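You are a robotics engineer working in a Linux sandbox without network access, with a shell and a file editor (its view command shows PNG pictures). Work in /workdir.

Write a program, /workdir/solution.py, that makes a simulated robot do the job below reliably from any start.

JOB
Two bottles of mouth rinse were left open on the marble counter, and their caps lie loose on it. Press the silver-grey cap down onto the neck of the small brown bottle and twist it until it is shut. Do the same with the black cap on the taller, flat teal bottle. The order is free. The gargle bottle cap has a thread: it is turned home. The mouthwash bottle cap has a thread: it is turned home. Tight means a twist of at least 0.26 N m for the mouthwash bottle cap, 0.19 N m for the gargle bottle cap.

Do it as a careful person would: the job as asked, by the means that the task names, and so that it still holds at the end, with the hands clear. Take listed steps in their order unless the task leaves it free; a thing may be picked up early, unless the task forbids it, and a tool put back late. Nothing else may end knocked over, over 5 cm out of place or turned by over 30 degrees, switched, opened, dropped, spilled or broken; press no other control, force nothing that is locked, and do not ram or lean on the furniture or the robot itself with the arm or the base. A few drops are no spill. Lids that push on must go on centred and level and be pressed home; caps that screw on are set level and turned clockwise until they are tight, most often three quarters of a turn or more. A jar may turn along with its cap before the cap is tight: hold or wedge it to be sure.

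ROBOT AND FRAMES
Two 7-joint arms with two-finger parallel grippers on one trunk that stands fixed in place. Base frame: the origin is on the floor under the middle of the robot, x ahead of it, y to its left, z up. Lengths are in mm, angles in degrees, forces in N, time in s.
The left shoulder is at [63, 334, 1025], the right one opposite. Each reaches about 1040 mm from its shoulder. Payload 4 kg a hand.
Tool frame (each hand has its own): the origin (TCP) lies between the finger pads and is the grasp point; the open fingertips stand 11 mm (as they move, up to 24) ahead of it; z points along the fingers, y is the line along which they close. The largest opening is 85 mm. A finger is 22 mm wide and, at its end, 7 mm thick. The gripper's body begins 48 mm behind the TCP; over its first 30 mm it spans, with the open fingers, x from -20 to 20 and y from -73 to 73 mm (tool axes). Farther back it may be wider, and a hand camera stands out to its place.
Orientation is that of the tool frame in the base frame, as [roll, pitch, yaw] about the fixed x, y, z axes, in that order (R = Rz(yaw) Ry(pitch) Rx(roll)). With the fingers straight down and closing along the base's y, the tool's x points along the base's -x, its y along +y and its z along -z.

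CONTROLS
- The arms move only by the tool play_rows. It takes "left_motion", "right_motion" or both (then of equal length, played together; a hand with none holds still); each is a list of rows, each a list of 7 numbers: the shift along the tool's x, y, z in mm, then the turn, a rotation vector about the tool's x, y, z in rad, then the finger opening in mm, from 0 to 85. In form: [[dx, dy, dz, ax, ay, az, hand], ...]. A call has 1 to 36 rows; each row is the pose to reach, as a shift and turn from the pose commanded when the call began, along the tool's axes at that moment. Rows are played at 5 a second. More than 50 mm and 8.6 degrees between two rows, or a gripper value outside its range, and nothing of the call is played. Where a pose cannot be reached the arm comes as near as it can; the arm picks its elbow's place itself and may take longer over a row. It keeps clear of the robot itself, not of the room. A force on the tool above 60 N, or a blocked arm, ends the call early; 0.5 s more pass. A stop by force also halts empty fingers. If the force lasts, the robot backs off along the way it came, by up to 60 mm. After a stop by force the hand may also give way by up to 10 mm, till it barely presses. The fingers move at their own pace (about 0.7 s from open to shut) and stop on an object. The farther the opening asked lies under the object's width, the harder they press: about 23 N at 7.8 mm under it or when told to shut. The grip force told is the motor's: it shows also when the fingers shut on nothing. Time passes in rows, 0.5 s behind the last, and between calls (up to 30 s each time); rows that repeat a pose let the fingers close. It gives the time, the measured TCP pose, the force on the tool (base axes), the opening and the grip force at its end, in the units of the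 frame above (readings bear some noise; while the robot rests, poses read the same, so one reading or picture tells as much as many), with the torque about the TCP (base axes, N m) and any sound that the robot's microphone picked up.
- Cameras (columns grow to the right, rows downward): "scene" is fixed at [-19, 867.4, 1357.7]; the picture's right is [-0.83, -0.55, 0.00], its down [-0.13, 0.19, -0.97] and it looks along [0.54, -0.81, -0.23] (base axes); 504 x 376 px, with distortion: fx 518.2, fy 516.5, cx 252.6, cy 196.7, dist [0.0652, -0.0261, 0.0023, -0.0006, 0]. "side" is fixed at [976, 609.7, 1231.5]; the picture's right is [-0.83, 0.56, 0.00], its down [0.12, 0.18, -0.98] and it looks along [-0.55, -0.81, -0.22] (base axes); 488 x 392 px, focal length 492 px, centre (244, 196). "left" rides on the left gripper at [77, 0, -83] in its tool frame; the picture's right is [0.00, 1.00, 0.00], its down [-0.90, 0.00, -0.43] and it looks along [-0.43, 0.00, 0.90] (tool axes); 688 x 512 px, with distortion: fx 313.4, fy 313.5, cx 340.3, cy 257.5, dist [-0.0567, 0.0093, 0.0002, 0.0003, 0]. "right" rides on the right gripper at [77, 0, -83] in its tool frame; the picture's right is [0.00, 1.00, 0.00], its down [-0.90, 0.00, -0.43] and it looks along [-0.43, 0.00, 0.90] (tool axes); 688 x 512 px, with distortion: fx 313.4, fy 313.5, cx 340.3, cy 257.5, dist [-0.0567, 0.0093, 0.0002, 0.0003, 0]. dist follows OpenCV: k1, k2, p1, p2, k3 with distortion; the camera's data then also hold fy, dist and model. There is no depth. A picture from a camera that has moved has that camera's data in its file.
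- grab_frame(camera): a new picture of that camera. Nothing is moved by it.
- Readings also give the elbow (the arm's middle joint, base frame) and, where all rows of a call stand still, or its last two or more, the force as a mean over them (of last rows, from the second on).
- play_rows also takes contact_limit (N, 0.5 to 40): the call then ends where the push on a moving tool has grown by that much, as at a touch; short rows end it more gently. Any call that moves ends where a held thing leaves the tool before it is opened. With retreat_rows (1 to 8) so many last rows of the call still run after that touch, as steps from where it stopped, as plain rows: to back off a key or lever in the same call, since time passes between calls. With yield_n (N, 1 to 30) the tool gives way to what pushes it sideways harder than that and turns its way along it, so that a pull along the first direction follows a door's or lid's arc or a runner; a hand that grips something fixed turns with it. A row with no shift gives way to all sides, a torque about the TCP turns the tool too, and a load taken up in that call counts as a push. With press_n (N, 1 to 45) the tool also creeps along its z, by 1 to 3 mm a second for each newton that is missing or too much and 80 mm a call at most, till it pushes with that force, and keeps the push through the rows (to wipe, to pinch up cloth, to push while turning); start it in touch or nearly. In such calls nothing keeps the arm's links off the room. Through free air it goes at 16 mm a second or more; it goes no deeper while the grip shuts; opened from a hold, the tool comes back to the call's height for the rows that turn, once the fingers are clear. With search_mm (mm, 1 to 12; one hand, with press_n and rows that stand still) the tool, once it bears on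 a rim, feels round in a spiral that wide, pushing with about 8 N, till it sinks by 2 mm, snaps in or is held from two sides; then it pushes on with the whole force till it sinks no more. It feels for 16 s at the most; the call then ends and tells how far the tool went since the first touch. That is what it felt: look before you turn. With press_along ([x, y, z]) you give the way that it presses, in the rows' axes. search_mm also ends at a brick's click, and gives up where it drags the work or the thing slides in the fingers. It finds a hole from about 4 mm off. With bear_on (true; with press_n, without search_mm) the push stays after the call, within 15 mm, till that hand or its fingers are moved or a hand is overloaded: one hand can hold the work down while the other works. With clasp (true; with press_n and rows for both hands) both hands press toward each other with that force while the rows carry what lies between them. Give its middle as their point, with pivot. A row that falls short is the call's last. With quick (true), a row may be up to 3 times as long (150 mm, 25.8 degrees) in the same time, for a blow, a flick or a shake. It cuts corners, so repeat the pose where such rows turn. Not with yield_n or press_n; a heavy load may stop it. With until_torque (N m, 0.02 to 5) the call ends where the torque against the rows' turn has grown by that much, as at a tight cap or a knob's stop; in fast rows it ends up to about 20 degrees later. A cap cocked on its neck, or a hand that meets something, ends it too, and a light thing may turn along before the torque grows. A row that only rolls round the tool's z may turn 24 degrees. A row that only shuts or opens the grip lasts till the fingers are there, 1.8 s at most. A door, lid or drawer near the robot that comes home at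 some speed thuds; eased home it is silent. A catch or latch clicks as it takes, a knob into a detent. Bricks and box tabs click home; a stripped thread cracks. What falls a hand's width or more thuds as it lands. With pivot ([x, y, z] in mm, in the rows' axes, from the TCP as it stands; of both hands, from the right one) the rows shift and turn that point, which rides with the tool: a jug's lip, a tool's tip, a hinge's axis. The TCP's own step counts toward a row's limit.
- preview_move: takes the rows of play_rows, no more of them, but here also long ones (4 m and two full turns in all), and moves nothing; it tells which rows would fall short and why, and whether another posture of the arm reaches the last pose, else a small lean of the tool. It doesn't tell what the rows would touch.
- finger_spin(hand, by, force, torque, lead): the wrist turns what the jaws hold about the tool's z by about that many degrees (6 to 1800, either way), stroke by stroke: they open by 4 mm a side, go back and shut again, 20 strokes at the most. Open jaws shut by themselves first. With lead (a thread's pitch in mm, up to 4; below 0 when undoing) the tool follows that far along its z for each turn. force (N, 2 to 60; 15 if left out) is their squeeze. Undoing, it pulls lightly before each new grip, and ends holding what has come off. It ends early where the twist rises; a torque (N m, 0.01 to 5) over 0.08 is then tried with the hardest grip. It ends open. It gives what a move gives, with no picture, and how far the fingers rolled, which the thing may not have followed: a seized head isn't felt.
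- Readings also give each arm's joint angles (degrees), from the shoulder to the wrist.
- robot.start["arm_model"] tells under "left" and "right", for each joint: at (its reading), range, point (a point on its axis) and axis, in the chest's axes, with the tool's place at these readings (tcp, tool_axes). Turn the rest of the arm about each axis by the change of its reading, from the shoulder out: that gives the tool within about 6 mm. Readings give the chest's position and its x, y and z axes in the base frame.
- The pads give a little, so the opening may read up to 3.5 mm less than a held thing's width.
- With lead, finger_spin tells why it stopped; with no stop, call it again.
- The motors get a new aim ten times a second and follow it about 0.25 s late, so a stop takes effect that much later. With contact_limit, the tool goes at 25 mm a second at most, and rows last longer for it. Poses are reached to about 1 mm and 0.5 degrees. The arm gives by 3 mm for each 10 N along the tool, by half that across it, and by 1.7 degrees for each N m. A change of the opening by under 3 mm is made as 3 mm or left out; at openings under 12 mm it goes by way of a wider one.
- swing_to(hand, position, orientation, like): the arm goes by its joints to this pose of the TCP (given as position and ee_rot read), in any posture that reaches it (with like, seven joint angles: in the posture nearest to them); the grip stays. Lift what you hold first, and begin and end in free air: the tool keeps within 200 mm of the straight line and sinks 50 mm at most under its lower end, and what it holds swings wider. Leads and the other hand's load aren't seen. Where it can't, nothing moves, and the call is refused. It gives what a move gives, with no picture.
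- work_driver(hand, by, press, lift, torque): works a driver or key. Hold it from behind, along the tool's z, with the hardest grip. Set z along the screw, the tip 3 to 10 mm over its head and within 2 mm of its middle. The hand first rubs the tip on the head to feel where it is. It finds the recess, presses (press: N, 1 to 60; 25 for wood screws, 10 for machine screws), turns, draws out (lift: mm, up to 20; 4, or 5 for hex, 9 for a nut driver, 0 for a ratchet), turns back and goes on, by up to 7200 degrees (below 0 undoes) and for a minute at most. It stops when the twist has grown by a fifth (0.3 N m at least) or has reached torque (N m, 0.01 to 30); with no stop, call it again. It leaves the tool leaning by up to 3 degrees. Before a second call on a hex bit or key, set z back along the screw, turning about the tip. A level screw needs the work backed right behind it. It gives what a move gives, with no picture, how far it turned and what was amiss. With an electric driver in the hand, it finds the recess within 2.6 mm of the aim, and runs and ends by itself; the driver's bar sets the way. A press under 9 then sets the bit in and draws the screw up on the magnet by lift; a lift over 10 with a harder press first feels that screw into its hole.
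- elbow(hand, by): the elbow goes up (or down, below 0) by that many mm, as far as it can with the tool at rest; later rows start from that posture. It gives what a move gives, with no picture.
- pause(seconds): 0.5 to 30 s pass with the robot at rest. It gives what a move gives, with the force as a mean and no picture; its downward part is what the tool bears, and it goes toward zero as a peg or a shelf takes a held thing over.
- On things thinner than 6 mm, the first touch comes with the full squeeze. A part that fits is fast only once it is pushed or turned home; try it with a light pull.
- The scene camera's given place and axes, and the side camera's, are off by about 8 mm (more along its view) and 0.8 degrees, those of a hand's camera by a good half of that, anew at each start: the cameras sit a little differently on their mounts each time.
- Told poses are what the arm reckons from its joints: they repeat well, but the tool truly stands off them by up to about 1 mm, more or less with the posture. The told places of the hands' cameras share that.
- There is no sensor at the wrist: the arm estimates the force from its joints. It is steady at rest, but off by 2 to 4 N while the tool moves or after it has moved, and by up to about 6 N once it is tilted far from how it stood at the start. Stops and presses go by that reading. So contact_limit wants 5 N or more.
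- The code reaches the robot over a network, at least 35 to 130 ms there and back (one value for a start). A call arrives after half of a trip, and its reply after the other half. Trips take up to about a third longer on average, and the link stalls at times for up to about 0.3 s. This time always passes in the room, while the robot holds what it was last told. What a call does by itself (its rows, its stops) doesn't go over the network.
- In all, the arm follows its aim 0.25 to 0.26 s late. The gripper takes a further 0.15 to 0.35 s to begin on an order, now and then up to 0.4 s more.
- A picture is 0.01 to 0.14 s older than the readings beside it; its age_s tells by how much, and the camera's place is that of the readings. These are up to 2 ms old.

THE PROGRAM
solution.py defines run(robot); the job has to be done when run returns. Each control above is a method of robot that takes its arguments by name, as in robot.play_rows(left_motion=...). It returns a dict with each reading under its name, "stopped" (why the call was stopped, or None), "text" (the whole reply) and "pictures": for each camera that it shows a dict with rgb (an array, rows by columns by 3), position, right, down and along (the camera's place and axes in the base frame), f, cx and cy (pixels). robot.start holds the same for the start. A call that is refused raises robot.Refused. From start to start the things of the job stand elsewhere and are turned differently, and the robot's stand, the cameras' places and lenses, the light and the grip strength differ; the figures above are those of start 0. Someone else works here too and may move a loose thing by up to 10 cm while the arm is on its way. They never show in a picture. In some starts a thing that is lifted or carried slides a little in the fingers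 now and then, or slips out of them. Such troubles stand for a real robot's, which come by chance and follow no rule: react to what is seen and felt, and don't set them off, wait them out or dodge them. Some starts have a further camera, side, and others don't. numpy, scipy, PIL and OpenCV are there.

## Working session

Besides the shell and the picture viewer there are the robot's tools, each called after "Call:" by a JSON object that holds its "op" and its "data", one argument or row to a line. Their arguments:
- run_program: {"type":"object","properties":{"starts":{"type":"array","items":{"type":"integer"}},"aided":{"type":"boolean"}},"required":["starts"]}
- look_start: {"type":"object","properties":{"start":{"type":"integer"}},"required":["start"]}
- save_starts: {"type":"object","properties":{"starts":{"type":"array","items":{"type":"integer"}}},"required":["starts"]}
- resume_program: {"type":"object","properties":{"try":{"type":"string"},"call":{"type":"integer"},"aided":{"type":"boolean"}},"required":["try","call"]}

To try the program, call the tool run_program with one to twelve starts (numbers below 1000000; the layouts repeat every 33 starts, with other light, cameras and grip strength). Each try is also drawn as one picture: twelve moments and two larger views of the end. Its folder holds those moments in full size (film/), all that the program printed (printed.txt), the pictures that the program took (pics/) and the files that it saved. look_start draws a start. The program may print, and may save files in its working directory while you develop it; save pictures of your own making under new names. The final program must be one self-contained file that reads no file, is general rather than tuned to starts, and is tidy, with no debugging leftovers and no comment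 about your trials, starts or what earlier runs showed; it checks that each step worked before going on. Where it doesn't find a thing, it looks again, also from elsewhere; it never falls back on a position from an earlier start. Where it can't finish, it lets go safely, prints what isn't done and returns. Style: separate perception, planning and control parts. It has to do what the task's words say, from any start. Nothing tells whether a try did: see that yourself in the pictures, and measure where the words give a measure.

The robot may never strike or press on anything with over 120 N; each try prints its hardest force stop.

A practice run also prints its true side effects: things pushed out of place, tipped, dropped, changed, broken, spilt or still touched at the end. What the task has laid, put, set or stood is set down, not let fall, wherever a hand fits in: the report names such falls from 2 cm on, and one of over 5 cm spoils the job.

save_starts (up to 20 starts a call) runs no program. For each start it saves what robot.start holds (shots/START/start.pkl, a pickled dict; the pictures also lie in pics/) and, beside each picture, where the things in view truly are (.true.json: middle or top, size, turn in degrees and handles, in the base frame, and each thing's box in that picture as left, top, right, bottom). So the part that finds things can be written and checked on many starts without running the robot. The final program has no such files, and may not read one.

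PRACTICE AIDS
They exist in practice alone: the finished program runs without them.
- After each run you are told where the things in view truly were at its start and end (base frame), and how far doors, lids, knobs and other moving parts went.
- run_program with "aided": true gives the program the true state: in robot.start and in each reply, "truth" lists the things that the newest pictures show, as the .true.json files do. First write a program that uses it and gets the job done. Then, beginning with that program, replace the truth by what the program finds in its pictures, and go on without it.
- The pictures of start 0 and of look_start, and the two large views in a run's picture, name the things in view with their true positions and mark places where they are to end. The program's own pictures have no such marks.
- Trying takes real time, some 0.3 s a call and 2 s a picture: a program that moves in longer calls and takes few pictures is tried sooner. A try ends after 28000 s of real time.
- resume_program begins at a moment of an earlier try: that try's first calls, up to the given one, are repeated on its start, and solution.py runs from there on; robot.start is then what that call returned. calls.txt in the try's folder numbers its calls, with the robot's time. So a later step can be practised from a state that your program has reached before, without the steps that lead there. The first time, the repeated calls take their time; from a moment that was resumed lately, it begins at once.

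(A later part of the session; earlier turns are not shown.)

```bash
cd /workdir && cat src/30_planning.py
```

```text
# ======================================================================================
# Planning: which hand takes what from where, and along which paths
# ======================================================================================

MARGINS = (14.0, 5.0)      # room kept around the hand: the first that can be had
LEAST_MARGIN = 2.5         # what is left of it once a plan is under way
ROOMY = 35.0               # more room than this is no better
LIFT = 14.0                # things are carried low, so that one that slips doesn't fall far
CAP_OPENING = 62.0
CAP_GRIP_HEIGHT, CAP_GRIP_LEAD = 12.0, 14.0
CAP_BELOW_TCP = CAP_GRIP_HEIGHT + CAP_GRIP_LEAD
HOVER_GAP = 7.0
STROKE = 104.0             # the capping hand's turn, half of it to either side of the holder's heading
# Ways to take a thing, as (pitch, height of the grip, how far its axis lies ahead of the TCP).
CAP_WAYS = [(90.0, CAP_GRIP_HEIGHT, CAP_GRIP_LEAD), (72.0, 14.5, CAP_GRIP_LEAD), (55.0, 16.5, CAP_GRIP_LEAD)]
LYING_WAYS = [(90.0, CAP_RADIUS, 10.0), (72.0, CAP_RADIUS, 12.0), (55.0, CAP_RADIUS, 14.0)]
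BOTTLE_WAYS = {GARGLE: [(20.0, 60.0, 6.0), (40.0, 66.0, 10.0), (55.0, 68.0, 16.0)],
               MOUTHWASH: [(15.0, 140.0, 10.0), (32.0, 140.0, 16.0), (45.0, 142.0, 20.0)]}
STEEP, SHALLOW = 106.0, 28.0      # the pitches between which a hand tips a cap over
TWISTS = (0.0, -8.0, 8.0, -15.0, 15.0, -21.0, 21.0)    # the jaws square a flat bottle up


def rest_pose(hand):
    """Well to the side, where the other arm can't reach."""
    return make_pose((440.0, 470.0 * SIDE[hand], 1200.0), 20.0 * SIDE[hand], 50.0)


def start_pose(hand, pitch):
    """Where a reach begins: a level hand needs its wrist bent the other way than at rest."""
    if pitch > 30.0:
        return make_pose((500.0, 320.0 * SIDE[hand], 1180.0), 0.0, 50.0)
    return make_pose((620.0, 270.0 * SIDE[hand], 1170.0), -15.0 * SIDE[hand], 10.0)


def survey_poses(hand, elsewhere):
    """Three poses from which a hand overlooks the counter, out of two such sets."""
    usual = [(540, 150, 1135, -10, 40), (640, 110, 1150, 0, 65), (660, 290, 1150, -60, 50)]
    others = [(520, 60, 1150, 12, 48), (590, 200, 1170, -25, 62), (690, 230, 1145, -35, 55)]
    return np.array(others if elsewhere else usual) * (1, SIDE[hand], 1, SIDE[hand], 1)


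def arm_span(hand, poses):
    """From the shoulder to the wrist."""
    return poses[..., :3] - WRIST_TO_TCP * tool_axes(poses)[..., 2] - SHOULDER[hand]


def forearm_way(span):
    """Where the forearm points, with the elbow up."""
    length, outward = np.linalg.norm(span, axis=-1, keepdims=True), unit(span)
    cosine = np.clip((length ** 2 + FOREARM ** 2 - UPPER_ARM ** 2) / (2 * length * FOREARM), -1, 1)
    return outward * cosine - unit(UP - outward * outward[..., 2:]) * np.sqrt(1 - cosine ** 2)


def in_reach(hand, poses, spare=0.0):
    """Whether the arm has these poses within its length and its wrist's range."""
    span = arm_span(hand, poses)
    length, twist = np.linalg.norm(span, axis=-1), np.abs(poses[..., 3] - bearing(span))
    bend = np.degrees(np.arccos(np.clip((forearm_way(span) * tool_axes(poses)[..., 2]).sum(-1), -1, 1)))
    return (length > 270) & (length < 727 - spare) & (bend < 113) & (twist < 150)


def arm_line(hand, poses):
    """Points along the middle of the arm, from the shoulder over the elbow to the wrist."""
    span = arm_span(hand, poses)
    elbow = span - FOREARM * forearm_way(span)
    links = [np.linspace(0 * span, elbow, 18, axis=-2), np.linspace(elbow, span, 14, axis=-2)]
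    return SHOULDER[hand] + np.concatenate(links, axis=-2)


def arms_gap(hand, poses, other_pose):
    """The room between the two arms, which may cross, for each pose of this one."""
    apart = np.linalg.norm(arm_line(hand, poses)[:, :, None] - arm_line(OTHER[hand], other_pose), axis=-1)
    return apart.min(axis=(1, 2)) - ARM_THICKNESS


def sample(path, step=15.0):
    """Poses along a path, so that no part of the hand moves much more than a step between two."""
    poses = [path[0][None]]
    for a, b in zip(path, path[1:]):
        travel = np.linalg.norm((b - a)[:3]) + 3.0 * np.linalg.norm((b - a)[3:])
        poses.append(np.linspace(a, b, int(travel / step) + 2)[1:])
    return np.vstack(poses)


def path_length(path):
    return sum(np.linalg.norm((b - a) * (1, 1, 1, 2, 2)) for a, b in zip(path, path[1:]))


def legs(start, end, length):
    """The poses that cut a straight way into legs of this length at the most."""
    return np.linspace(start, end, int(path_length([start, end]) / length) + 2)[1:]


class Space:
    """The room that one hand has. It may come close to the thing `near`; `load` is what it
    carries, as points in the tool frame; `partner` is the other hand's pose and opening."""

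    def __init__(self, world, hand, opening, near=None, load=None, partner=None):
        self.world, self.hand, self.near, self.partner = world, hand, near, partner
        self.own = len(hand_points(opening))
        self.points = hand_points(opening) if load is None else np.vstack([hand_points(opening), load])

    def room(self, poses):
        """The least gap around the hand for each pose; below zero where the pose won't do."""
        gaps = np.full(len(poses), -1.0)
        reached = np.flatnonzero(in_reach(self.hand, poses))
        for part in np.array_split(reached, len(reached) // 100 + 1) if len(reached) else ():
            gaps[part] = self.gaps(poses[part])
        return gaps

    def along(self, path):
        poses = sample(path)
        if not in_reach(self.hand, poses).all():
            return -1.0
        coarse = self.gaps(poses[::4]).min()
        return coarse if coarse < LEAST_MARGIN else self.gaps(poses).min()

    def placed(self, poses):
        return self.points @ np.swapaxes(tool_axes(poses), 1, 2) + poses[:, None, :3]

    def gaps(self, poses):
        points = self.placed(poses)
        own = points[:, :self.own]
        gaps = np.minimum(self.world.clutter.distance(points).min(axis=1), ROOMY)
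        fouled = ((own[..., 0] > self.world.edge - 10) & (own[..., 2] < self.world.top + 2.5)).any(axis=1)
        for shape, thing in self.world.things.items():
            if shape == self.near:
                fouled |= thing.distance(own).min(axis=1) < 2.5
            else:
                gaps = np.minimum(gaps, thing.distance(points).min(axis=1))
        if self.partner is not None:
            pose, opening = self.partner
            gaps = np.minimum(gaps, arms_gap(self.hand, poses, pose))
            local = (points - pose[:3]) @ tool_axes(pose)
            lows, highs = np.swapaxes(hand_boxes(opening), 0, 1)
            close = ((local > lows.min(0) - ROOMY) & (local < highs.max(0) + ROOMY)).all(axis=-1)
            outside = np.maximum(np.maximum(lows - local[close][:, None], local[close][:, None] - highs), 0)
            np.minimum.at(gaps, np.nonzero(close)[0], np.linalg.norm(outside, axis=-1).min(axis=1) - 4.0)
        return np.where(fouled, -1.0, gaps)


@dataclass(frozen=True, eq=False)
class Grasp:
    """A way to take a thing: the path runs from the start pose over `above` and the stand-off
    to the grip. `twist` is the turn that the closing jaws give to a flat bottle."""
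    hand: str
    thing: Thing
    opening: float
    path: list
    twist: float = 0.0
    cost: float = 0.0

    @property
    def grip(self):
        return self.path[-1]

    @property
    def load(self):
        """Points on the held thing in the tool frame, whether the jaws square it up or not."""
        held = [replace(self.thing, yaw=self.thing.yaw + twist).points() for twist in {0.0, self.twist}]
        return (np.vstack(held) - self.grip[:3]) @ tool_axes(self.grip)

    def pose_at(self, foot, heading):
        """The hand's pose with the held thing standing on `foot`."""
        offset = Rotation.from_euler("z", heading - self.grip[3], degrees=True).apply(
            self.grip[:3] - self.thing.foot)
        return make_pose((*(foot + offset)[:2], self.grip[2]), heading, self.grip[4])

    def lowered(self, pose):
        """This pose of the hand, at the height where the held thing stands."""
        return shifted(pose, (self.grip[2] - pose[2]) * UP)

    def thing_at(self, pose):
        """The held thing, with the hand at this pose."""
        turn = pose[3] - self.grip[3]
        offset = Rotation.from_euler("z", turn, degrees=True).apply(self.thing.foot - self.grip[:3])
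        return replace(self.thing, foot=pose[:3] + offset, yaw=self.thing.yaw + self.twist + turn)

    def aimed_at(self, seen):
        """The same grasp, of the thing as it is seen now."""
        grip = self.pose_at(seen.foot, self.grip[3] + seen.yaw - self.thing.yaw)
        return replace(self, thing=seen, path=[*self.path[:-1], shifted(grip, (seen.foot - self.thing.foot) * UP)])

    def carrying(self, world, partner=None):
        shape = self.thing.shape
        return Space(world.without(shape), self.hand, shape.width, load=self.load, partner=partner)


def grip_pose(thing, heading, pitch, height, lead):
    """The pose that has the thing's axis, at this height, `lead` ahead of the TCP."""
    pose = make_pose(thing.foot + height * UP, heading, pitch)
    return shifted(pose, -lead * tool_axes(pose)[:, 2])


def tipping_pose(cap, heading, pitch, height):
    """The pose that has the middle of a cap between the fingertips, at this height."""
    return grip_pose(cap, heading, pitch, height, 18.0)


def way_down(space, pose, margin):
    """A free path from the start pose to this one, from above, or None."""
    start = start_pose(space.hand, pose[4])
    homeward = level(bearing(SHOULDER[space.hand] - pose[:3]))
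    for pull, height in itertools.product((0, 60, 120, 180), (290, 220, 150)):
        above = shifted(pose, pull * homeward + max(space.world.top + height - pose[2], 0) * UP)
        if space.along([above, pose]) >= margin and space.along([start, above]) >= margin:
            return [start, above, pose]
    return None


def way_in(space, grip, margin):
    """A free path from the start pose over a stand-off to a grip pose, with its room, or None."""
    back = -tool_axes(grip)[:, 2]
    offs = [(45, 0)] if space.near in CAPS else [(85, 10), (55, 60), (10, 115)]
    for behind, over in offs:
        stand_off = shifted(grip, behind * back + over * UP)
        room = space.along([stand_off, grip])
        path = room >= margin and way_down(space, stand_off, min(room, margin + 8))
        if path:
            return [*path, grip], room
    return None


def way_out(space, pose, between_fingers):
    """A path back to the start pose, as free as can be had."""
    for margin in (*MARGINS, 0.0):
        if between_fingers:
            path = (way_in(space, pose, margin) or [None])[0]
        else:
            path = way_down(space, pose, margin)
        if path:
            return path[::-1]
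    back = shifted(pose, -(30.0 if between_fingers else 0.0) * tool_axes(pose)[:, 2])
    homeward = level(bearing(SHOULDER[space.hand] - pose[:3]))
    above = shifted(back, 90 * homeward * (pose[4] > 60) + max(space.world.top + 270 - back[2], 0) * UP)
    return [pose, back, above, start_pose(space.hand, pose[4])]


def grasps(world, hand, shape, ways, margin, partner=None, facing=None):
    """Grasps of a thing, best first. `ways` lists (pitch, grip height, lead); `facing` is the
    heading liked best, by default the one straight out from the shoulder."""
    thing = world.thing(shape)
    outward = bearing(thing.foot - SHOULDER[hand])
    if thing.has_heading:
        headings = [(wrap(thing.yaw + end + twist), twist) for end in (0, 180) for twist in TWISTS]
    else:
        headings = [(outward + turn, 0.0) for turn in range(-120, 121, 10)]
    opening = CAP_OPENING if shape in CAPS else WIDE_OPEN
    space = Space(world, hand, opening, near=shape, partner=partner)
    options = [(grip_pose(thing, heading, *way), twist, 6.0 * rank)
               for rank, way in enumerate(ways) for heading, twist in headings]
    rooms = space.room(np.array([pose for pose, _, _ in options]))
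    liked = outward if facing is None else facing
    failures = [sum(path_length([pose, failed]) < 30.0 for failed in world.failed) for pose, _, _ in options]
    costs = [0.15 * abs(pose[3] - liked) + 0.6 * abs(twist) + extra + 20.0 * failed - room
             for (pose, twist, extra), room, failed in zip(options, rooms, failures)]
    usable = [index for index in np.argsort(costs) if rooms[index] >= margin and failures[index] < 2]
    for index in usable[:12]:
        found = way_in(space, options[index][0], margin)
        if found:
            path, room = found
            yield Grasp(hand, thing, opening, path, options[index][1],
                        costs[index] + rooms[index] - room)


@dataclass(frozen=True, eq=False)
class Move:
    """Take a thing with `grasp`, lift it, carry it through the poses of `path` and set it down."""
    grasp: Grasp
    path: list
    for_capping: bool = False

    @property
    def end(self):
        return self.grasp.lowered(self.path[-1])

    def poses_from(self, grip):
        """The path for a grip that isn't quite the planned one."""
        return [shifted(pose, (grip[2] + LIFT - pose[2]) * UP) for pose in (grip, *self.path[1:])]


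def plan_carry(world, grasp, end, margin, detours=True):
    """A move low over the counter, to a pose that has the held thing standing, or None."""
    space = grasp.carrying(world)
    a, b = shifted(grasp.grip, LIFT * UP), shifted(end, LIFT * UP)
    if space.along([a, b]) >= margin:
        return Move(grasp, [a, b])
    if not detours:
        return None
    vias = np.array([make_pose(a[:3] + reach * level(turn), heading, a[4])
                     for reach in (40, 80, 130, 190) for turn in np.arange(0.0, 360.0, 22.5)
                     for heading in {a[3], (a[3] + b[3]) / 2, b[3]}])
    vias = vias[[grasp.thing_at(via).foot[0] > world.edge + 30 for via in vias]]
    vias = vias[space.room(vias) >= margin]
    for via in sorted(vias, key=lambda via: path_length([a, via, b]))[:40]:
        if space.along([a, via]) >= margin and space.along([via, b]) >= margin:
            return Move(grasp, [a, via, b])
    return None


def hover_pose(bottle, heading):
    """Where the capping hand has the cap just over the neck."""
    return make_pose(bottle.foot + (bottle.shape.height + HOVER_GAP + CAP_BELOW_TCP) * UP, heading, 90.0)


def can_pick(hand, cap):
    pick = grip_pose(cap, 0.0, 90.0, CAP_GRIP_HEIGHT, CAP_GRIP_LEAD)
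    return in_reach(hand, shifted(pick, 45 * UP), spare=3.0)


def plan_fetch(world, job, holder, hold, margin):
    """The capping hand's grasp of the cap and its path to the held bottle's neck, or None.
    It arrives with its fingers to the left and right of the cap as the holder's camera sees it."""
    capper, partner = OTHER[holder], (hold, job.bottle.width)
    hover = hover_pose(world.things[job.bottle], hold[3])
    closing_in = Space(world.without(job.cap), capper, job.cap.width, job.bottle, partner=partner)
    for grasp in itertools.islice(grasps(world, capper, job.cap, CAP_WAYS[:1], margin, partner, hold[3]), 2):
        space = grasp.carrying(world, partner)
        lifted = shifted(grasp.grip, LIFT * UP)
        vias = np.array([make_pose(hover[:3] + reach * level(turn), heading, 90.0)
                         for reach in (70, 100, 130) for turn in np.arange(0.0, 360.0, 20.0)
                         for heading in (hover[3], lifted[3])])
        vias = vias[vias[:, 0] > world.edge + 15]
        vias = vias[space.room(vias) >= margin]
        for via in sorted(vias, key=lambda via: path_length([lifted, via, hover]))[:16]:
            if space.along([lifted, via]) >= margin and closing_in.along([via, hover]) >= margin:
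                return grasp, [lifted, via, hover]
    return None


def plan_regrip(world, job, holder, hold):
    """The capping hand's grasp of a cap that already sits on the held bottle's neck."""
    bottle = world.things[job.bottle]
    space = Space(world, OTHER[holder], CAP_OPENING, job.bottle, partner=(hold, job.bottle.width))
    grip = grip_pose(bottle.seated_cap, hold[3], *CAP_WAYS[0])
    for margin in MARGINS:
        path = way_down(space, shifted(hover_pose(bottle, hold[3]), 8 * UP), margin)
        if path:
            return Grasp(OTHER[holder], bottle.seated_cap, CAP_OPENING, [*path, grip])
    raise Trouble(f"there is no room to reach the {job.cap.name} on its bottle")


def stations(world, job, grasp, margin):
    """Poses in which this grasp holds the bottle where the other hand can cap it, with costs."""
    capper = OTHER[grasp.hand]
    rest = world.without(job.bottle).without(job.cap)
    turning = Space(rest, capper, CAP_OPENING)
    found = []
    for inset, y in itertools.product((36, 46, 58, 75, 100), np.arange(-260.0, 261.0, 20.0)):
        bottle = Thing(job.bottle, np.array([world.edge + inset, y, world.top]))
        hover = hover_pose(bottle, 0.0)
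        if not in_reach(capper, hover, spare=5.0):
            continue
        sweep = np.array([shifted(hover_pose(bottle, turn), -25 * UP) for turn in range(-150, 151, 30)])
        room = turning.gaps(sweep).min()
        if room < margin:
            continue
        strain = max(np.linalg.norm(arm_span(capper, hover)) - 695, 0)
        for heading in -SIDE[grasp.hand] * np.arange(-10.0, 91.0, 10.0):
            pose = grasp.pose_at(bottle.foot, heading)
            turns = np.array([hover_pose(bottle, heading + way * STROKE / 2) for way in (-1, 1)])
            if in_reach(capper, turns).all() and grasp.thing_at(pose).points()[:, 0].min() > world.edge + 5:
                found.append((pose, 0.1 * path_length([grasp.grip, pose]) + 0.6 * max(70 - inset, 0)
                              + 0.5 * strain - 0.5 * room))
    if not found:
        return []
    rooms = grasp.carrying(world).room(np.array([pose for pose, _ in found]))
    ranked = [(pose, cost - room) for (pose, cost), room in zip(found, rooms) if room >= margin]
    return [pose for pose, _ in sorted(ranked, key=lambda station: station[1])]


def spread(poses, count, apart):
    """The first poses of a list that aren't much like an earlier one."""
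    chosen = []
    for pose in poses:
        if len(chosen) < count and all(path_length([pose, other]) >= apart for other in chosen):
            chosen.append(pose)
    return chosen


def plan_holds(world, job, holder, margin):
    """Moves by which this hand brings the bottle to a station, best first. If the world has the
    cap in it, the other hand must be able to fetch that, too."""
    cap = world.things.get(job.cap)
    if cap and not can_pick(OTHER[holder], cap):
        return
    for grasp in itertools.islice(grasps(world, holder, job.bottle, job.holds, margin), 2):
        options = [hold for hold in stations(world, job, grasp, margin)
                   if not cap or grasp.thing_at(hold).distance(cap.foot) > 55]
        blocked = []
        for hold in spread(options, 16, apart=25.0):
            if not cap or plan_fetch(world.with_thing(grasp.thing_at(hold)), job, holder, hold, margin):
                move = plan_carry(world, grasp, hold, margin, detours=False)
                if move:
                    yield move
                else:
                    blocked.append(hold)
        yield from filter(None, (plan_carry(world, grasp, hold, margin) for hold in blocked[:4]))


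def plan_shift(world, shape, places, margin, headings, accept=None):
    """How one hand takes a thing to one of these places (the earlier the better) and leaves it
    there. `headings` gives a grasp's possible headings at the end; `accept` judges the result."""
    refused = set()
    for way in (CAP_WAYS if shape in CAPS else BOTTLE_WAYS[shape]) if places else ():
        options = [grasp for hand in HANDS
                   for grasp in itertools.islice(grasps(world, hand, shape, [way], margin), 3)]
        for grasp in sorted(options, key=lambda grasp: grasp.cost):
            ends = np.array([grasp.pose_at(place, heading) for place in places for heading in headings(grasp)])
            ends = ends[Space(world.without(shape), grasp.hand, grasp.opening, load=grasp.load).room(ends) >= margin]
            for end in spread(ends, 4, apart=45.0 if accept else 8.0):
                left = grasp.thing_at(end)
                after, result = world.with_thing(left), (*np.round(left.foot), round(left.has_heading * left.yaw / 15))
                space = Space(after, grasp.hand, grasp.opening, near=shape)
                move = result not in refused and way_in(space, end, margin) and plan_carry(world, grasp, end, margin)
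                if move and (accept is None or accept(after)):
                    return move
                if move:
                    refused.add(result)
    return None


def free_places(world, shape, insets, apart):
    """Places near the counter's edge and away from the other things, the nearest first."""
    places = [np.array([world.edge + inset, y, world.top])
              for inset in insets for y in np.arange(-330.0, 331.0, 30.0)]
    places = [place for place in places if world.clutter.distance(place + 15 * UP) > 50 and all(
        other.distance(place) > apart for other in world.without(shape).things.values())]
    return sorted(places, key=lambda place: np.linalg.norm(place - world.things[shape].foot))


def plan_cap_shift(world, job, holder, margin):
    """How the cap gets to where it is out of the bottle's way, and can be fetched during the hold."""
    caps = [Thing(job.cap, place) for place in free_places(world, job.cap, (42, 62, 90, 120), 65)
            if can_pick(OTHER[holder], Thing(job.cap, place + (8, 0, 0)))]
    for hold in itertools.islice(plan_holds(world.without(job.cap), job, holder, margin), 16):
        swept = hold.grasp.carrying(world).placed(sample([*hold.grasp.path[2:], *hold.path], 30.0))
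        held = hold.grasp.thing_at(hold.end)
        places = (cap.foot for cap in caps
                  if held.distance(cap.foot) > 70 and cap.distance(swept).min() > margin + 6
                  and plan_fetch(world.with_thing(held).with_thing(cap), job, holder, hold.end, margin + 3))
        move = plan_shift(world, job.cap, list(itertools.islice(places, 3)), margin,
                          lambda grasp: (grasp.grip[3], -30.0 * SIDE[grasp.hand]))
        if move and any(plan_holds(world.with_thing(move.grasp.thing_at(move.end)), job, holder, margin)):
            return move
    return None


def plan_start(world, job, holder, margin):
    """With the bottle where it is: the move to a station or, failing that, the cap's move that
    clears the way to one. None if there is neither."""
    for hand in (holder, OTHER[holder]):
        for move in plan_holds(world, job, hand, margin):
            return replace(move, for_capping=True)
    return plan_cap_shift(world, job, holder, margin) if job.cap in world.things else None


def plan_own(world, job, margin, apart=80, insets=(90, 125, 160)):
    """The next move with the job's own things, or None. A bottle that can't be brought to a station
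    from where it stands is first stood elsewhere: so far from the other things, and from the edge."""
    bottle = world.thing(job.bottle)
    cap = bottle.seated_cap if bottle.capped else world.thing(job.cap)
    holder = max(HANDS, key=lambda hand: np.linalg.norm((cap.foot + bottle.foot) / 2 - SHOULDER[hand]))
    return plan_start(world, job, holder, margin) or plan_shift(
        world, job.bottle, free_places(world, job.bottle, insets, apart), margin,
        lambda grasp: (-10.0 * SIDE[holder], -30.0 * SIDE[grasp.hand]),
        lambda after: plan_start(after, job, holder, margin))


def plan_job(world, job):
    """The next move for a bottle that isn't shut yet. Unless it is the one for capping, it puts the
    cap or the bottle where capping becomes possible or, as a last resort, the other bottle aside."""
    wide, tight = MARGINS
    for terms in ((wide,), (tight,), (tight, 45), (tight, 45, (170, 205))):
        move = plan_own(world, job, *terms)
        if move:
            return move
    for shape in set(world.things) - {job.bottle, *CAPS}:
        places = free_places(world, shape, (60, 100, 150, 200), 170)
        move = plan_own(world.without(shape), job, tight) and plan_shift(
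            world, shape, places, tight, lambda grasp: (grasp.grip[3], -30.0 * SIDE[grasp.hand]))
        if move and np.linalg.norm(move.end[:2] - move.grasp.grip[:2]) > 40.0:
            return move
    raise Trouble(f"there is no room to take the {job.bottle.name} and its cap")


def plan_return(world, home):
    """The move that takes a bottle back to where it stood, or right next to that."""
    for margin, (reach, slack) in itertools.product(MARGINS, ((0, 0), (12, 10), (28, 18))):
        places = [home.foot] + [home.foot + reach * level(turn) for turn in np.arange(0.0, 360.0, 45.0) if reach]

        def headings(grasp):
            heading = grasp.grip[3] + wrap(home.yaw - grasp.thing.yaw - grasp.twist)
            return sorted({heading, heading - slack, heading + slack}, key=lambda h: abs(h - heading))

        move = plan_shift(world, home.shape, places, margin, headings)
        if move:
            return move
    raise Trouble(f"there is no room to put the {home.shape.name} back")


def plan_tipping(world, shape):
    """The move that brings a cap to a place and heading where the hand can tip it, or None. The
    hand points across the arm there, so that the wrist doesn't come to lie straight on the way."""
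    cap = world.things[shape]
    places = [cap.foot] * bool(cap.foot[0] > world.edge + 32) + free_places(world, shape, (36, 60, 90), 60)
    for margin, way, hand in itertools.product(MARGINS, LYING_WAYS if cap.lying else CAP_WAYS, HANDS):
        space = Space(world.without(shape), hand, CAP_OPENING, near=shape)
        for grasp in itertools.islice(grasps(world, hand, shape, [way], margin), 2):
            for place, turn in itertools.product(places, (-60, 60, -40, 40, -80, 80, -100, 100)):
                end = grasp.pose_at(place, bearing(place - SHOULDER[hand]) + turn)
                sweep = [tipping_pose(grasp.thing_at(end), end[3], pitch, CAP_RADIUS) for pitch in (STEEP, SHALLOW)]
                can_tip = space.along([end, *sweep]) >= margin and way_in(space, end, margin)
                move = can_tip and plan_carry(world, grasp, end, margin, detours=False)
                if move:
                    return move
    return None
```

```bash
cd /workdir && cat src/50_job.py
```

```text
# ======================================================================================
# The job
# ======================================================================================

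EASE = 9.0                 # by which the fingers open to let a thing stand between them
SEAT_FORCE = 8.0
MOST_STROKES = 4           # a cap that still turns freely after these has missed the thread
SEAL_TWIST = 0.13          # from here on, a cap counts as resisting
WANTED_RESERVE, LEAST_RESERVE = 0.17, 0.08      # over the twist asked: the torque is an estimate
LOOK_EVERY = 40.0          # on the way down to a bottle, which someone may move meanwhile
LONGEST_HAUL = 30.0        # a bottle whose foot lags by this much still falls back onto it
PATIENCE = 6               # setbacks after which a cap is given up
ROUNDS = 24
POOR_PICTURE = (ValueError, LookupError, cv2.error)      # what a picture that shows too little can raise


class Handler:
    """Looks at things, takes, carries and leaves them, and keeps the picture of the world."""

    def __init__(self, robot):
        readings = dict(robot.start)
        self.arms = {hand: Arm(robot, hand, readings) for hand in HANDS}
        self.eyes = Eyes()
        self.world = None
        self.homes = {}        # bottle: where it stood when it was first taken
        self.grasps = {}       # hand: its grasp, from the first move till it has withdrawn
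        self.trails = {}       # hand: the way back to where its load can be set down
        self.fallen = set()    # things that may have come to rest on either end
        self.upside_down = set()

    def look(self, hand):
        return self.eyes.prepare(View(hand, *self.arms[hand].picture()))

    def survey(self, elsewhere):
        views = []
        for hand, arm in self.arms.items():
            arm.swing(rest_pose(hand))
        for hand, arm in self.arms.items():
            for pose in survey_poses(hand, elsewhere):
                arm.move(pose, TRAVEL)
                views.append(View(hand, *arm.picture()))
            arm.swing(rest_pose(hand))
        self.world = self.eyes.survey(views, self.world)

    def aim(self, grasp, close=False, slack=15.0):
        """Looks at the thing again and returns the grasp, set right by what is seen."""
        shape = grasp.thing.shape
        seen = self.eyes.track(self.look(grasp.hand), grasp.thing, close)
        if seen is None or np.linalg.norm(seen.foot - grasp.thing.foot) > slack:
            raise Trouble(f"the {shape.name} isn't where it was")
        if close and grasp.grip[4] < 25.0:
            self.world = self.world.levelled(seen.foot[2])
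        self.world = self.world.with_thing(seen)
        self.grasps[grasp.hand] = grasp.aimed_at(seen)
        return self.grasps[grasp.hand]

    def approach(self, grasp):
        """Takes the open hand to a grasp's stand-off, with an eye on a bottle that it goes for."""
        arm, thing = self.arms[grasp.hand], grasp.thing
        start, above, stand_off, _ = grasp.path
        arm.swing(start)
        arm.set_fingers(grasp.opening)
        self.grasps[grasp.hand] = grasp
        arm.follow([above], TRAVEL)
        for pose in [stand_off] if thing.shape in CAPS else legs(above, stand_off, LOOK_EVERY):
            if thing.shape not in CAPS and self.eyes.has_gone(self.look(grasp.hand), thing):
                raise Trouble(f"the {thing.shape.name} isn't where it was")
            arm.follow([pose], CAREFUL, contact_limit=BUMP)

    def take(self, grasp):
        self.approach(grasp)
        stand_off = grasp.path[-2]
        for share in (0.5, 1.0):
            grasp = self.aim(grasp)
            self.arms[grasp.hand].move(stand_off + share * (grasp.grip - stand_off), contact_limit=BUMP)
        return self.close_on(self.aim(grasp, close=True))

    def close_on(self, grasp):
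        arm, shape = self.arms[grasp.hand], grasp.thing.shape
        arm.follow([grasp.grip], GENTLE)
        arm.grip(shape)
        self.trails[grasp.hand] = []
        if shape not in CAPS:
            self.homes.setdefault(shape, grasp.thing)
        return grasp

    def as_it_stands(self, grasp):
        """The grasp of a thing that has just been set down, from where the hand is."""
        pose = self.arms[grasp.hand].pose
        return replace(grasp, thing=self.world.things[grasp.thing.shape], path=[pose], twist=0.0)

    def note_cap(self, hand, capped):
        """Notes that the bottle in a hand has got its cap, or lost it."""
        grasp = self.grasps[hand]
        self.grasps[hand] = replace(grasp, thing=replace(grasp.thing, capped=capped))
        self.world = self.world.with_thing(self.grasps[hand].thing)

    def take_anew(self, grasp):
        """Grips a bottle that has just been set down, and that may have slid in the fingers."""
        return self.close_on(self.aim(self.as_it_stands(grasp), close=True, slack=TRACKING_REACH))

    def haul(self, grasp, pose):
        """Carries a bottle a short way, by feel and with an eye on it. One that has slid down would
        drag on the counter and tip over, so it is stood there and gripped anew."""
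        arm, shape = self.arms[grasp.hand], grasp.thing.shape
        for _ in range(3):
            stopped = arm.steer(pose, GENTLE, contact_limit=TOUCH)
            if not stopped:
                arm.expect(pose)
            view = self.look(grasp.hand)
            arm.expect_hold(shape)
            if stopped or self.eyes.slide(view, grasp.thing_at(arm.pose)) > 6.0:
                self.set_down(grasp)
                self.take_anew(grasp)
                arm.move(shifted(arm.pose, (pose - arm.pose)[2] * UP))
            if not stopped:
                return
        raise Trouble(f"the {shape.name} keeps meeting something")

    def carry(self, grasp, poses):
        arm, shape = self.arms[grasp.hand], grasp.thing.shape
        for pose in poses:
            if shape in CAPS:
                arm.move(pose, GENTLE)
                arm.expect_hold(shape)
            else:
                for leg in legs(arm.pose, pose, LONGEST_HAUL):
                    self.haul(grasp, leg)
            self.trails[grasp.hand].append(pose)

    def set_down(self, grasp):
        """Lowers the held thing till it stands, and eases the fingers off it."""
        arm = self.arms[grasp.hand]
        pose = grasp.lowered(arm.pose)
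        arm.steer(shifted(pose, -0.5 * UP), 12.0, contact_limit=TOUCH)
        arm.set_fingers(grasp.thing.shape.width + EASE)
        del self.trails[grasp.hand]
        self.world = self.world.with_thing(grasp.thing_at(pose))
        arm.move(pose)

    def bring(self, grasp, move):
        self.carry(grasp, move.poses_from(grasp.grip))
        self.set_down(grasp)

    def put_back(self, grasp):
        """Takes a carried thing back the way it came. One that has slipped out is below the hand."""
        arm = self.arms[grasp.hand]
        arm.wait(1.0)
        if arm.holds(grasp.thing.shape):
            self.carry(grasp, self.trails[grasp.hand][::-1])
            self.set_down(grasp)
        else:
            self.world = self.world.with_thing(grasp.thing_at(grasp.lowered(arm.pose)))
            self.fallen.add(grasp.thing.shape)
            del self.trails[grasp.hand]

    def withdraw(self, hand):
        """Puts back what the hand still carries, and takes it to its rest."""
        arm, grasp = self.arms[hand], self.grasps.get(hand)
        arm.duck(False)
        if hand in self.trails:
            self.put_back(grasp)
        if grasp:
            arm.set_fingers(grasp.opening)
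            shape, other = grasp.thing.shape, self.arms[OTHER[hand]]
            space = Space(self.world, hand, grasp.opening, shape, partner=(other.pose, round(other.width)))
            thing = self.world.things.get(shape)
            path = way_out(space, arm.pose, thing is not None and thing.distance(arm.position) < 25.0)
            arm.follow(path[1:2], GENTLE)
            arm.follow(path[2:], TRAVEL)
            del self.grasps[hand]
        arm.swing(rest_pose(hand))
        arm.set_fingers(WIDE_OPEN)

    def shift(self, move):
        self.bring(self.take(move.grasp), move)
        self.withdraw(move.grasp.hand)

    def turn_over(self, move):
        """Turns a cap over. The hand tips it onto its side, unless it lies so already, turns back
        round it with the fingers eased, so that it can't roll away, and tips it onto its end."""
        self.bring(self.take(move.grasp), move)
        arm, heading = self.arms[move.grasp.hand], move.end[3]
        cap = self.world.things[move.grasp.thing.shape]
        onto_side, onto_end = (11.0, 20.0), (CAP_RADIUS, 15.5)
        self.fallen.add(cap.shape)
        for taken_at, left_at in [onto_end] if cap.lying else [onto_side, onto_end]:
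            arm.move(tipping_pose(cap, heading, STEEP, taken_at))
            arm.grip(cap.shape)
            arm.follow([tipping_pose(cap, heading, pitch, 27.0) for pitch in (STEEP, SHALLOW)], GENTLE)
            arm.move(tipping_pose(cap, heading, SHALLOW, left_at))
            arm.set_fingers(cap.shape.width + EASE)
        self.upside_down.discard(cap.shape)
        arm.move(shifted(move.end, 5.0 * UP))
        self.withdraw(arm.hand)

    def hold_at_station(self, move):
        """Brings a bottle to its station and grips it anew, since it may have slid on the way."""
        grasp = self.take(move.grasp)
        way_back = replace(move, path=move.poses_from(grasp.grip)[::-1])
        station = move.grasp.thing_at(move.end).foot
        for _ in range(3):
            self.bring(grasp, move)
            grasp = self.take_anew(grasp)
            self.aim(grasp, close=True)
            grasp = self.grasps[grasp.hand] = self.as_it_stands(grasp)
            end = grasp.pose_at(station, move.end[3])
            if np.linalg.norm((end - grasp.grip)[:4]) < 6.0:
                break
            move = Move(grasp, [grasp.grip, end])
        return grasp, way_back


class Capping:
    """Puts a job's cap on its bottle, which one hand holds at a station with the grasp `hold`."""

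    def __init__(self, handler, job, hold):
        self.handler, self.job, self.bottle, self.heading = handler, job, hold.thing, hold.grip[3]
        self.holder, self.capper = handler.arms[hold.hand], handler.arms[OTHER[hold.hand]]
        self.seat = None       # the capper's pose on the neck's axis
        self.trail = []        # the way that the cap has come

    def fetch(self):
        handler, job = self.handler, self.job
        fetches = (plan_fetch(handler.world, job, self.holder.hand, self.holder.pose, margin)
                   for margin in (*MARGINS, LEAST_MARGIN))
        for grasp, path in filter(None, fetches):
            grasp = handler.take(grasp)
            handler.world = handler.world.without(job.cap)
            return handler.carry(grasp, [shifted(grasp.grip, LIFT * UP), *path[1:]])
        raise Trouble(f"there is no room to fetch the {job.cap.name}")

    def find_on_neck(self):
        """Takes up the work on a cap that is on the neck already."""
        grasp = plan_regrip(self.handler.world, self.job, self.holder.hand, self.holder.pose)
        self.handler.approach(grasp)
        self.capper.move(grasp.grip, contact_limit=BUMP)
        self.seat = grasp.grip

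    def centre(self, aside):
        """Brings the cap's rim just over the neck, as the holder's camera sees both. Returns the
        rim's middle in the capper's tool frame."""
        target = self.bottle.foot + (self.bottle.shape.height + HOVER_GAP) * UP + aside * level(self.heading)
        below = CAP_BELOW_TCP
        for _ in range(5):
            views = [self.handler.look(arm.hand) for arm in (self.holder, self.capper)]
            rim, offset = self.handler.eyes.held_cap(*views, self.job.cap, below)
            if np.linalg.norm((target - rim) * (1, 1, 0.4)) < 1.3:
                return offset @ self.capper.axes
            below = -offset[2]
            self.capper.move(shifted(self.capper.pose, target - rim), contact_limit=BUMP)
        raise Trouble(f"the {self.job.cap.name} doesn't come to rest over the neck")

    def set_on(self, aside):
        """Presses the cap down onto the neck, and turns it under that push so that the thread catches."""
        capper, rim = self.capper, self.centre(aside)
        capper.roll(-STROKE / 2, rim)
        self.trail = self.handler.trails.pop(capper.hand)
        self.handler.note_cap(self.holder.hand, True)
        capper.press(SEAT_FORCE, seconds=2.8)
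        capper.roll(STROKE, rim, press_n=SEAT_FORCE)
        self.seat = make_pose(capper.position + capper.axes @ rim + CAP_BELOW_TCP * UP, self.heading, 90.0)

    def lift_off(self):
        """Takes a cap that turns freely off again, and has a new look at the bare neck."""
        handler, bare = self.handler, replace(self.bottle, capped=False)
        self.grip_anew(0.0)
        hover = hover_pose(bare, self.heading)
        self.capper.move(hover, contact_limit=TOUCH)
        handler.trails[self.capper.hand] = self.trail
        handler.note_cap(self.holder.hand, False)
        self.capper.move(shifted(hover, 16.0 * UP))
        self.bottle = handler.eyes.track(handler.look(self.holder.hand), bare, close=True) or bare
        self.capper.move(hover, contact_limit=BUMP)

    def grip_anew(self, turn):
        self.capper.set_fingers(CAP_OPENING)
        self.capper.move(make_pose(self.seat[:3], self.heading + turn, 90.0), TRAVEL)
        self.capper.grip(self.job.cap)

    def stroke(self, wanted):
        """Turns the cap clockwise, by small steps once it resists, till the twist is as wanted or the
        stroke is at its end. Returns the greatest twist that has come through to the holder."""
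        self.grip_anew(STROKE / 2)
        relaxed, turned, twist = self.holder.strain, 0.0, 0.0
        while twist < wanted and turned < STROKE - 4.0:
            step = 10.0 if twist < SEAL_TWIST else 1.3
            self.capper.roll(step)
            turned += step
            twist = max(twist, relaxed - self.holder.strain)
        return twist

    def screw_home(self):
        """Turns the cap on, stroke by stroke, and returns the greatest twist that it has borne."""
        wanted, twist = self.job.tight + WANTED_RESERVE, 0.0
        for _ in range(MOST_STROKES):
            twist = max(twist, self.stroke(wanted))
            if twist >= wanted:
                break
        return twist

    def run(self):
        """A cap looks alike from both ends: one that has fallen and then finds no thread is upside down."""
        cap, asides, least = self.job.cap, [2.0, -2.0], self.job.tight + LEAST_RESERVE
        if self.bottle.capped:
            self.find_on_neck()
        else:
            self.fetch()
            self.set_on(0.0)
        while (twist := self.screw_home()) < least:
            self.lift_off()
            if cap in self.handler.fallen and self.trail:
                self.handler.upside_down.add(cap)
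                raise Trouble(f"the {cap.name} turns freely, as it does upside down")
            if not asides:
                raise Trouble(f"the {cap.name} doesn't get tight")
            print(f"the {cap.name} turns freely; setting it on anew")
            self.set_on(asides.pop(0))
        self.capper.set_fingers(CAP_OPENING)
        self.capper.move(shifted(self.capper.pose, 22.0 * UP))
        print(f"the {cap.name} is tight: it has borne a twist of {twist:.2f} N m")


class Worker:
    """Goes round by round: looks over the counter, and does the next thing that is left to do."""

    def __init__(self, robot):
        self.handler = Handler(robot)
        self.shut = set()
        self.put_aside = set()      # what was in the way, and stays aside till the caps are on
        self.setbacks = dict.fromkeys(JOBS, 0)

    def is_shut(self, job):
        bottle = self.handler.world.things.get(job.bottle) if self.handler.world else None
        return job in self.shut and bottle is not None and bottle.capped

    def is_home(self, job):
        home = self.handler.homes.get(job.bottle)
        bottle = home and self.handler.world.things.get(job.bottle)
        return not home or (bottle is not None and np.linalg.norm(bottle.foot - home.foot) < 35.0
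                            and abs(wrap(bottle.yaw - home.yaw)) < 26.0)

    def wants_cap(self, job):
        return not self.is_shut(job) and self.setbacks[job] < PATIENCE

    def wants_return(self, job):
        waiting = job.bottle in self.put_aside and any(map(self.wants_cap, JOBS))
        return not waiting and not self.is_home(job) and self.setbacks[job] < PATIENCE + 2

    def send_home(self, job):
        self.handler.shift(plan_return(self.handler.world, self.handler.homes[job.bottle]))

    def right_cap(self, job):
        """Turns a fallen cap over, or makes room for that."""
        move = plan_tipping(self.handler.world, job.cap)
        if move:
            self.handler.turn_over(move)
        elif not self.is_home(job):
            self.send_home(job)
        else:
            raise Trouble(f"there is no room to turn the {job.cap.name} over")

    def advance(self, job):
        handler = self.handler
        if not self.wants_cap(job):
            return self.send_home(job)
        cap = handler.world.things.get(job.cap)
        if cap and (cap.lying or job.cap in handler.upside_down):
            return self.right_cap(job)
        move = plan_job(handler.world, job)
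        if not move.for_capping:
            self.put_aside |= {move.grasp.thing.shape} - {job.bottle}
            return handler.shift(move)
        hold, way_back = handler.hold_at_station(move)
        Capping(handler, job, hold).run()
        self.shut.add(job)
        handler.withdraw(OTHER[hold.hand])
        handler.bring(handler.grasps[hold.hand], way_back)
        handler.withdraw(hold.hand)

    def let_go(self):
        """Withdraws both hands, the later one first; tells whether they have come clear. If the later
        one doesn't get away, the arm that holds the bottle makes way for it."""
        handler = self.handler
        busy = list(handler.grasps)[::-1]
        if busy:
            handler.world = replace(handler.world, failed=(*handler.world.failed, handler.grasps[busy[0]].grip))
        for hand in dict.fromkeys([*busy, *HANDS]):
            for attempt in range(3):
                try:
                    if attempt and OTHER[hand] in busy[1:]:
                        handler.arms[OTHER[hand]].duck(True)
                    handler.withdraw(hand)
                    break
                except Trouble as trouble:
                    print(trouble)
        return not handler.grasps

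    def work(self):
        for _ in range(ROUNDS):
            job = None
            try:
                self.handler.survey(elsewhere=sum(self.setbacks.values()) % 2 == 1)
                left = [job for job in JOBS if self.wants_cap(job) or self.wants_return(job)]
                if not left:
                    break
                job = min(left, key=lambda job: self.setbacks[job] // 2)
                self.advance(job)
            except (Trouble, *POOR_PICTURE) as trouble:
                print(f"{trouble}; letting go and looking again")
                for each in [job] if job else JOBS:
                    self.setbacks[each] += 1
                if not self.let_go():
                    break

    def report(self):
        for job in JOBS:
            if not self.is_shut(job):
                print(f"not done: the {job.cap.name} isn't tight on its bottle")
            if not self.is_home(job):
                print(f"not done: the {job.bottle.name} isn't back at its place")


def run(robot):
    worker = Worker(robot)
    worker.work()
    worker.report()
```

```bash
cd /workdir && cp solution.py /tmp/solution_039.py && rm -rf /tmp/src_039 && cp -r src /tmp/src_039 && tail -5 solution.py
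```

```text
def run(robot):
    worker = Worker(robot)
    worker.work()
    worker.report()
```

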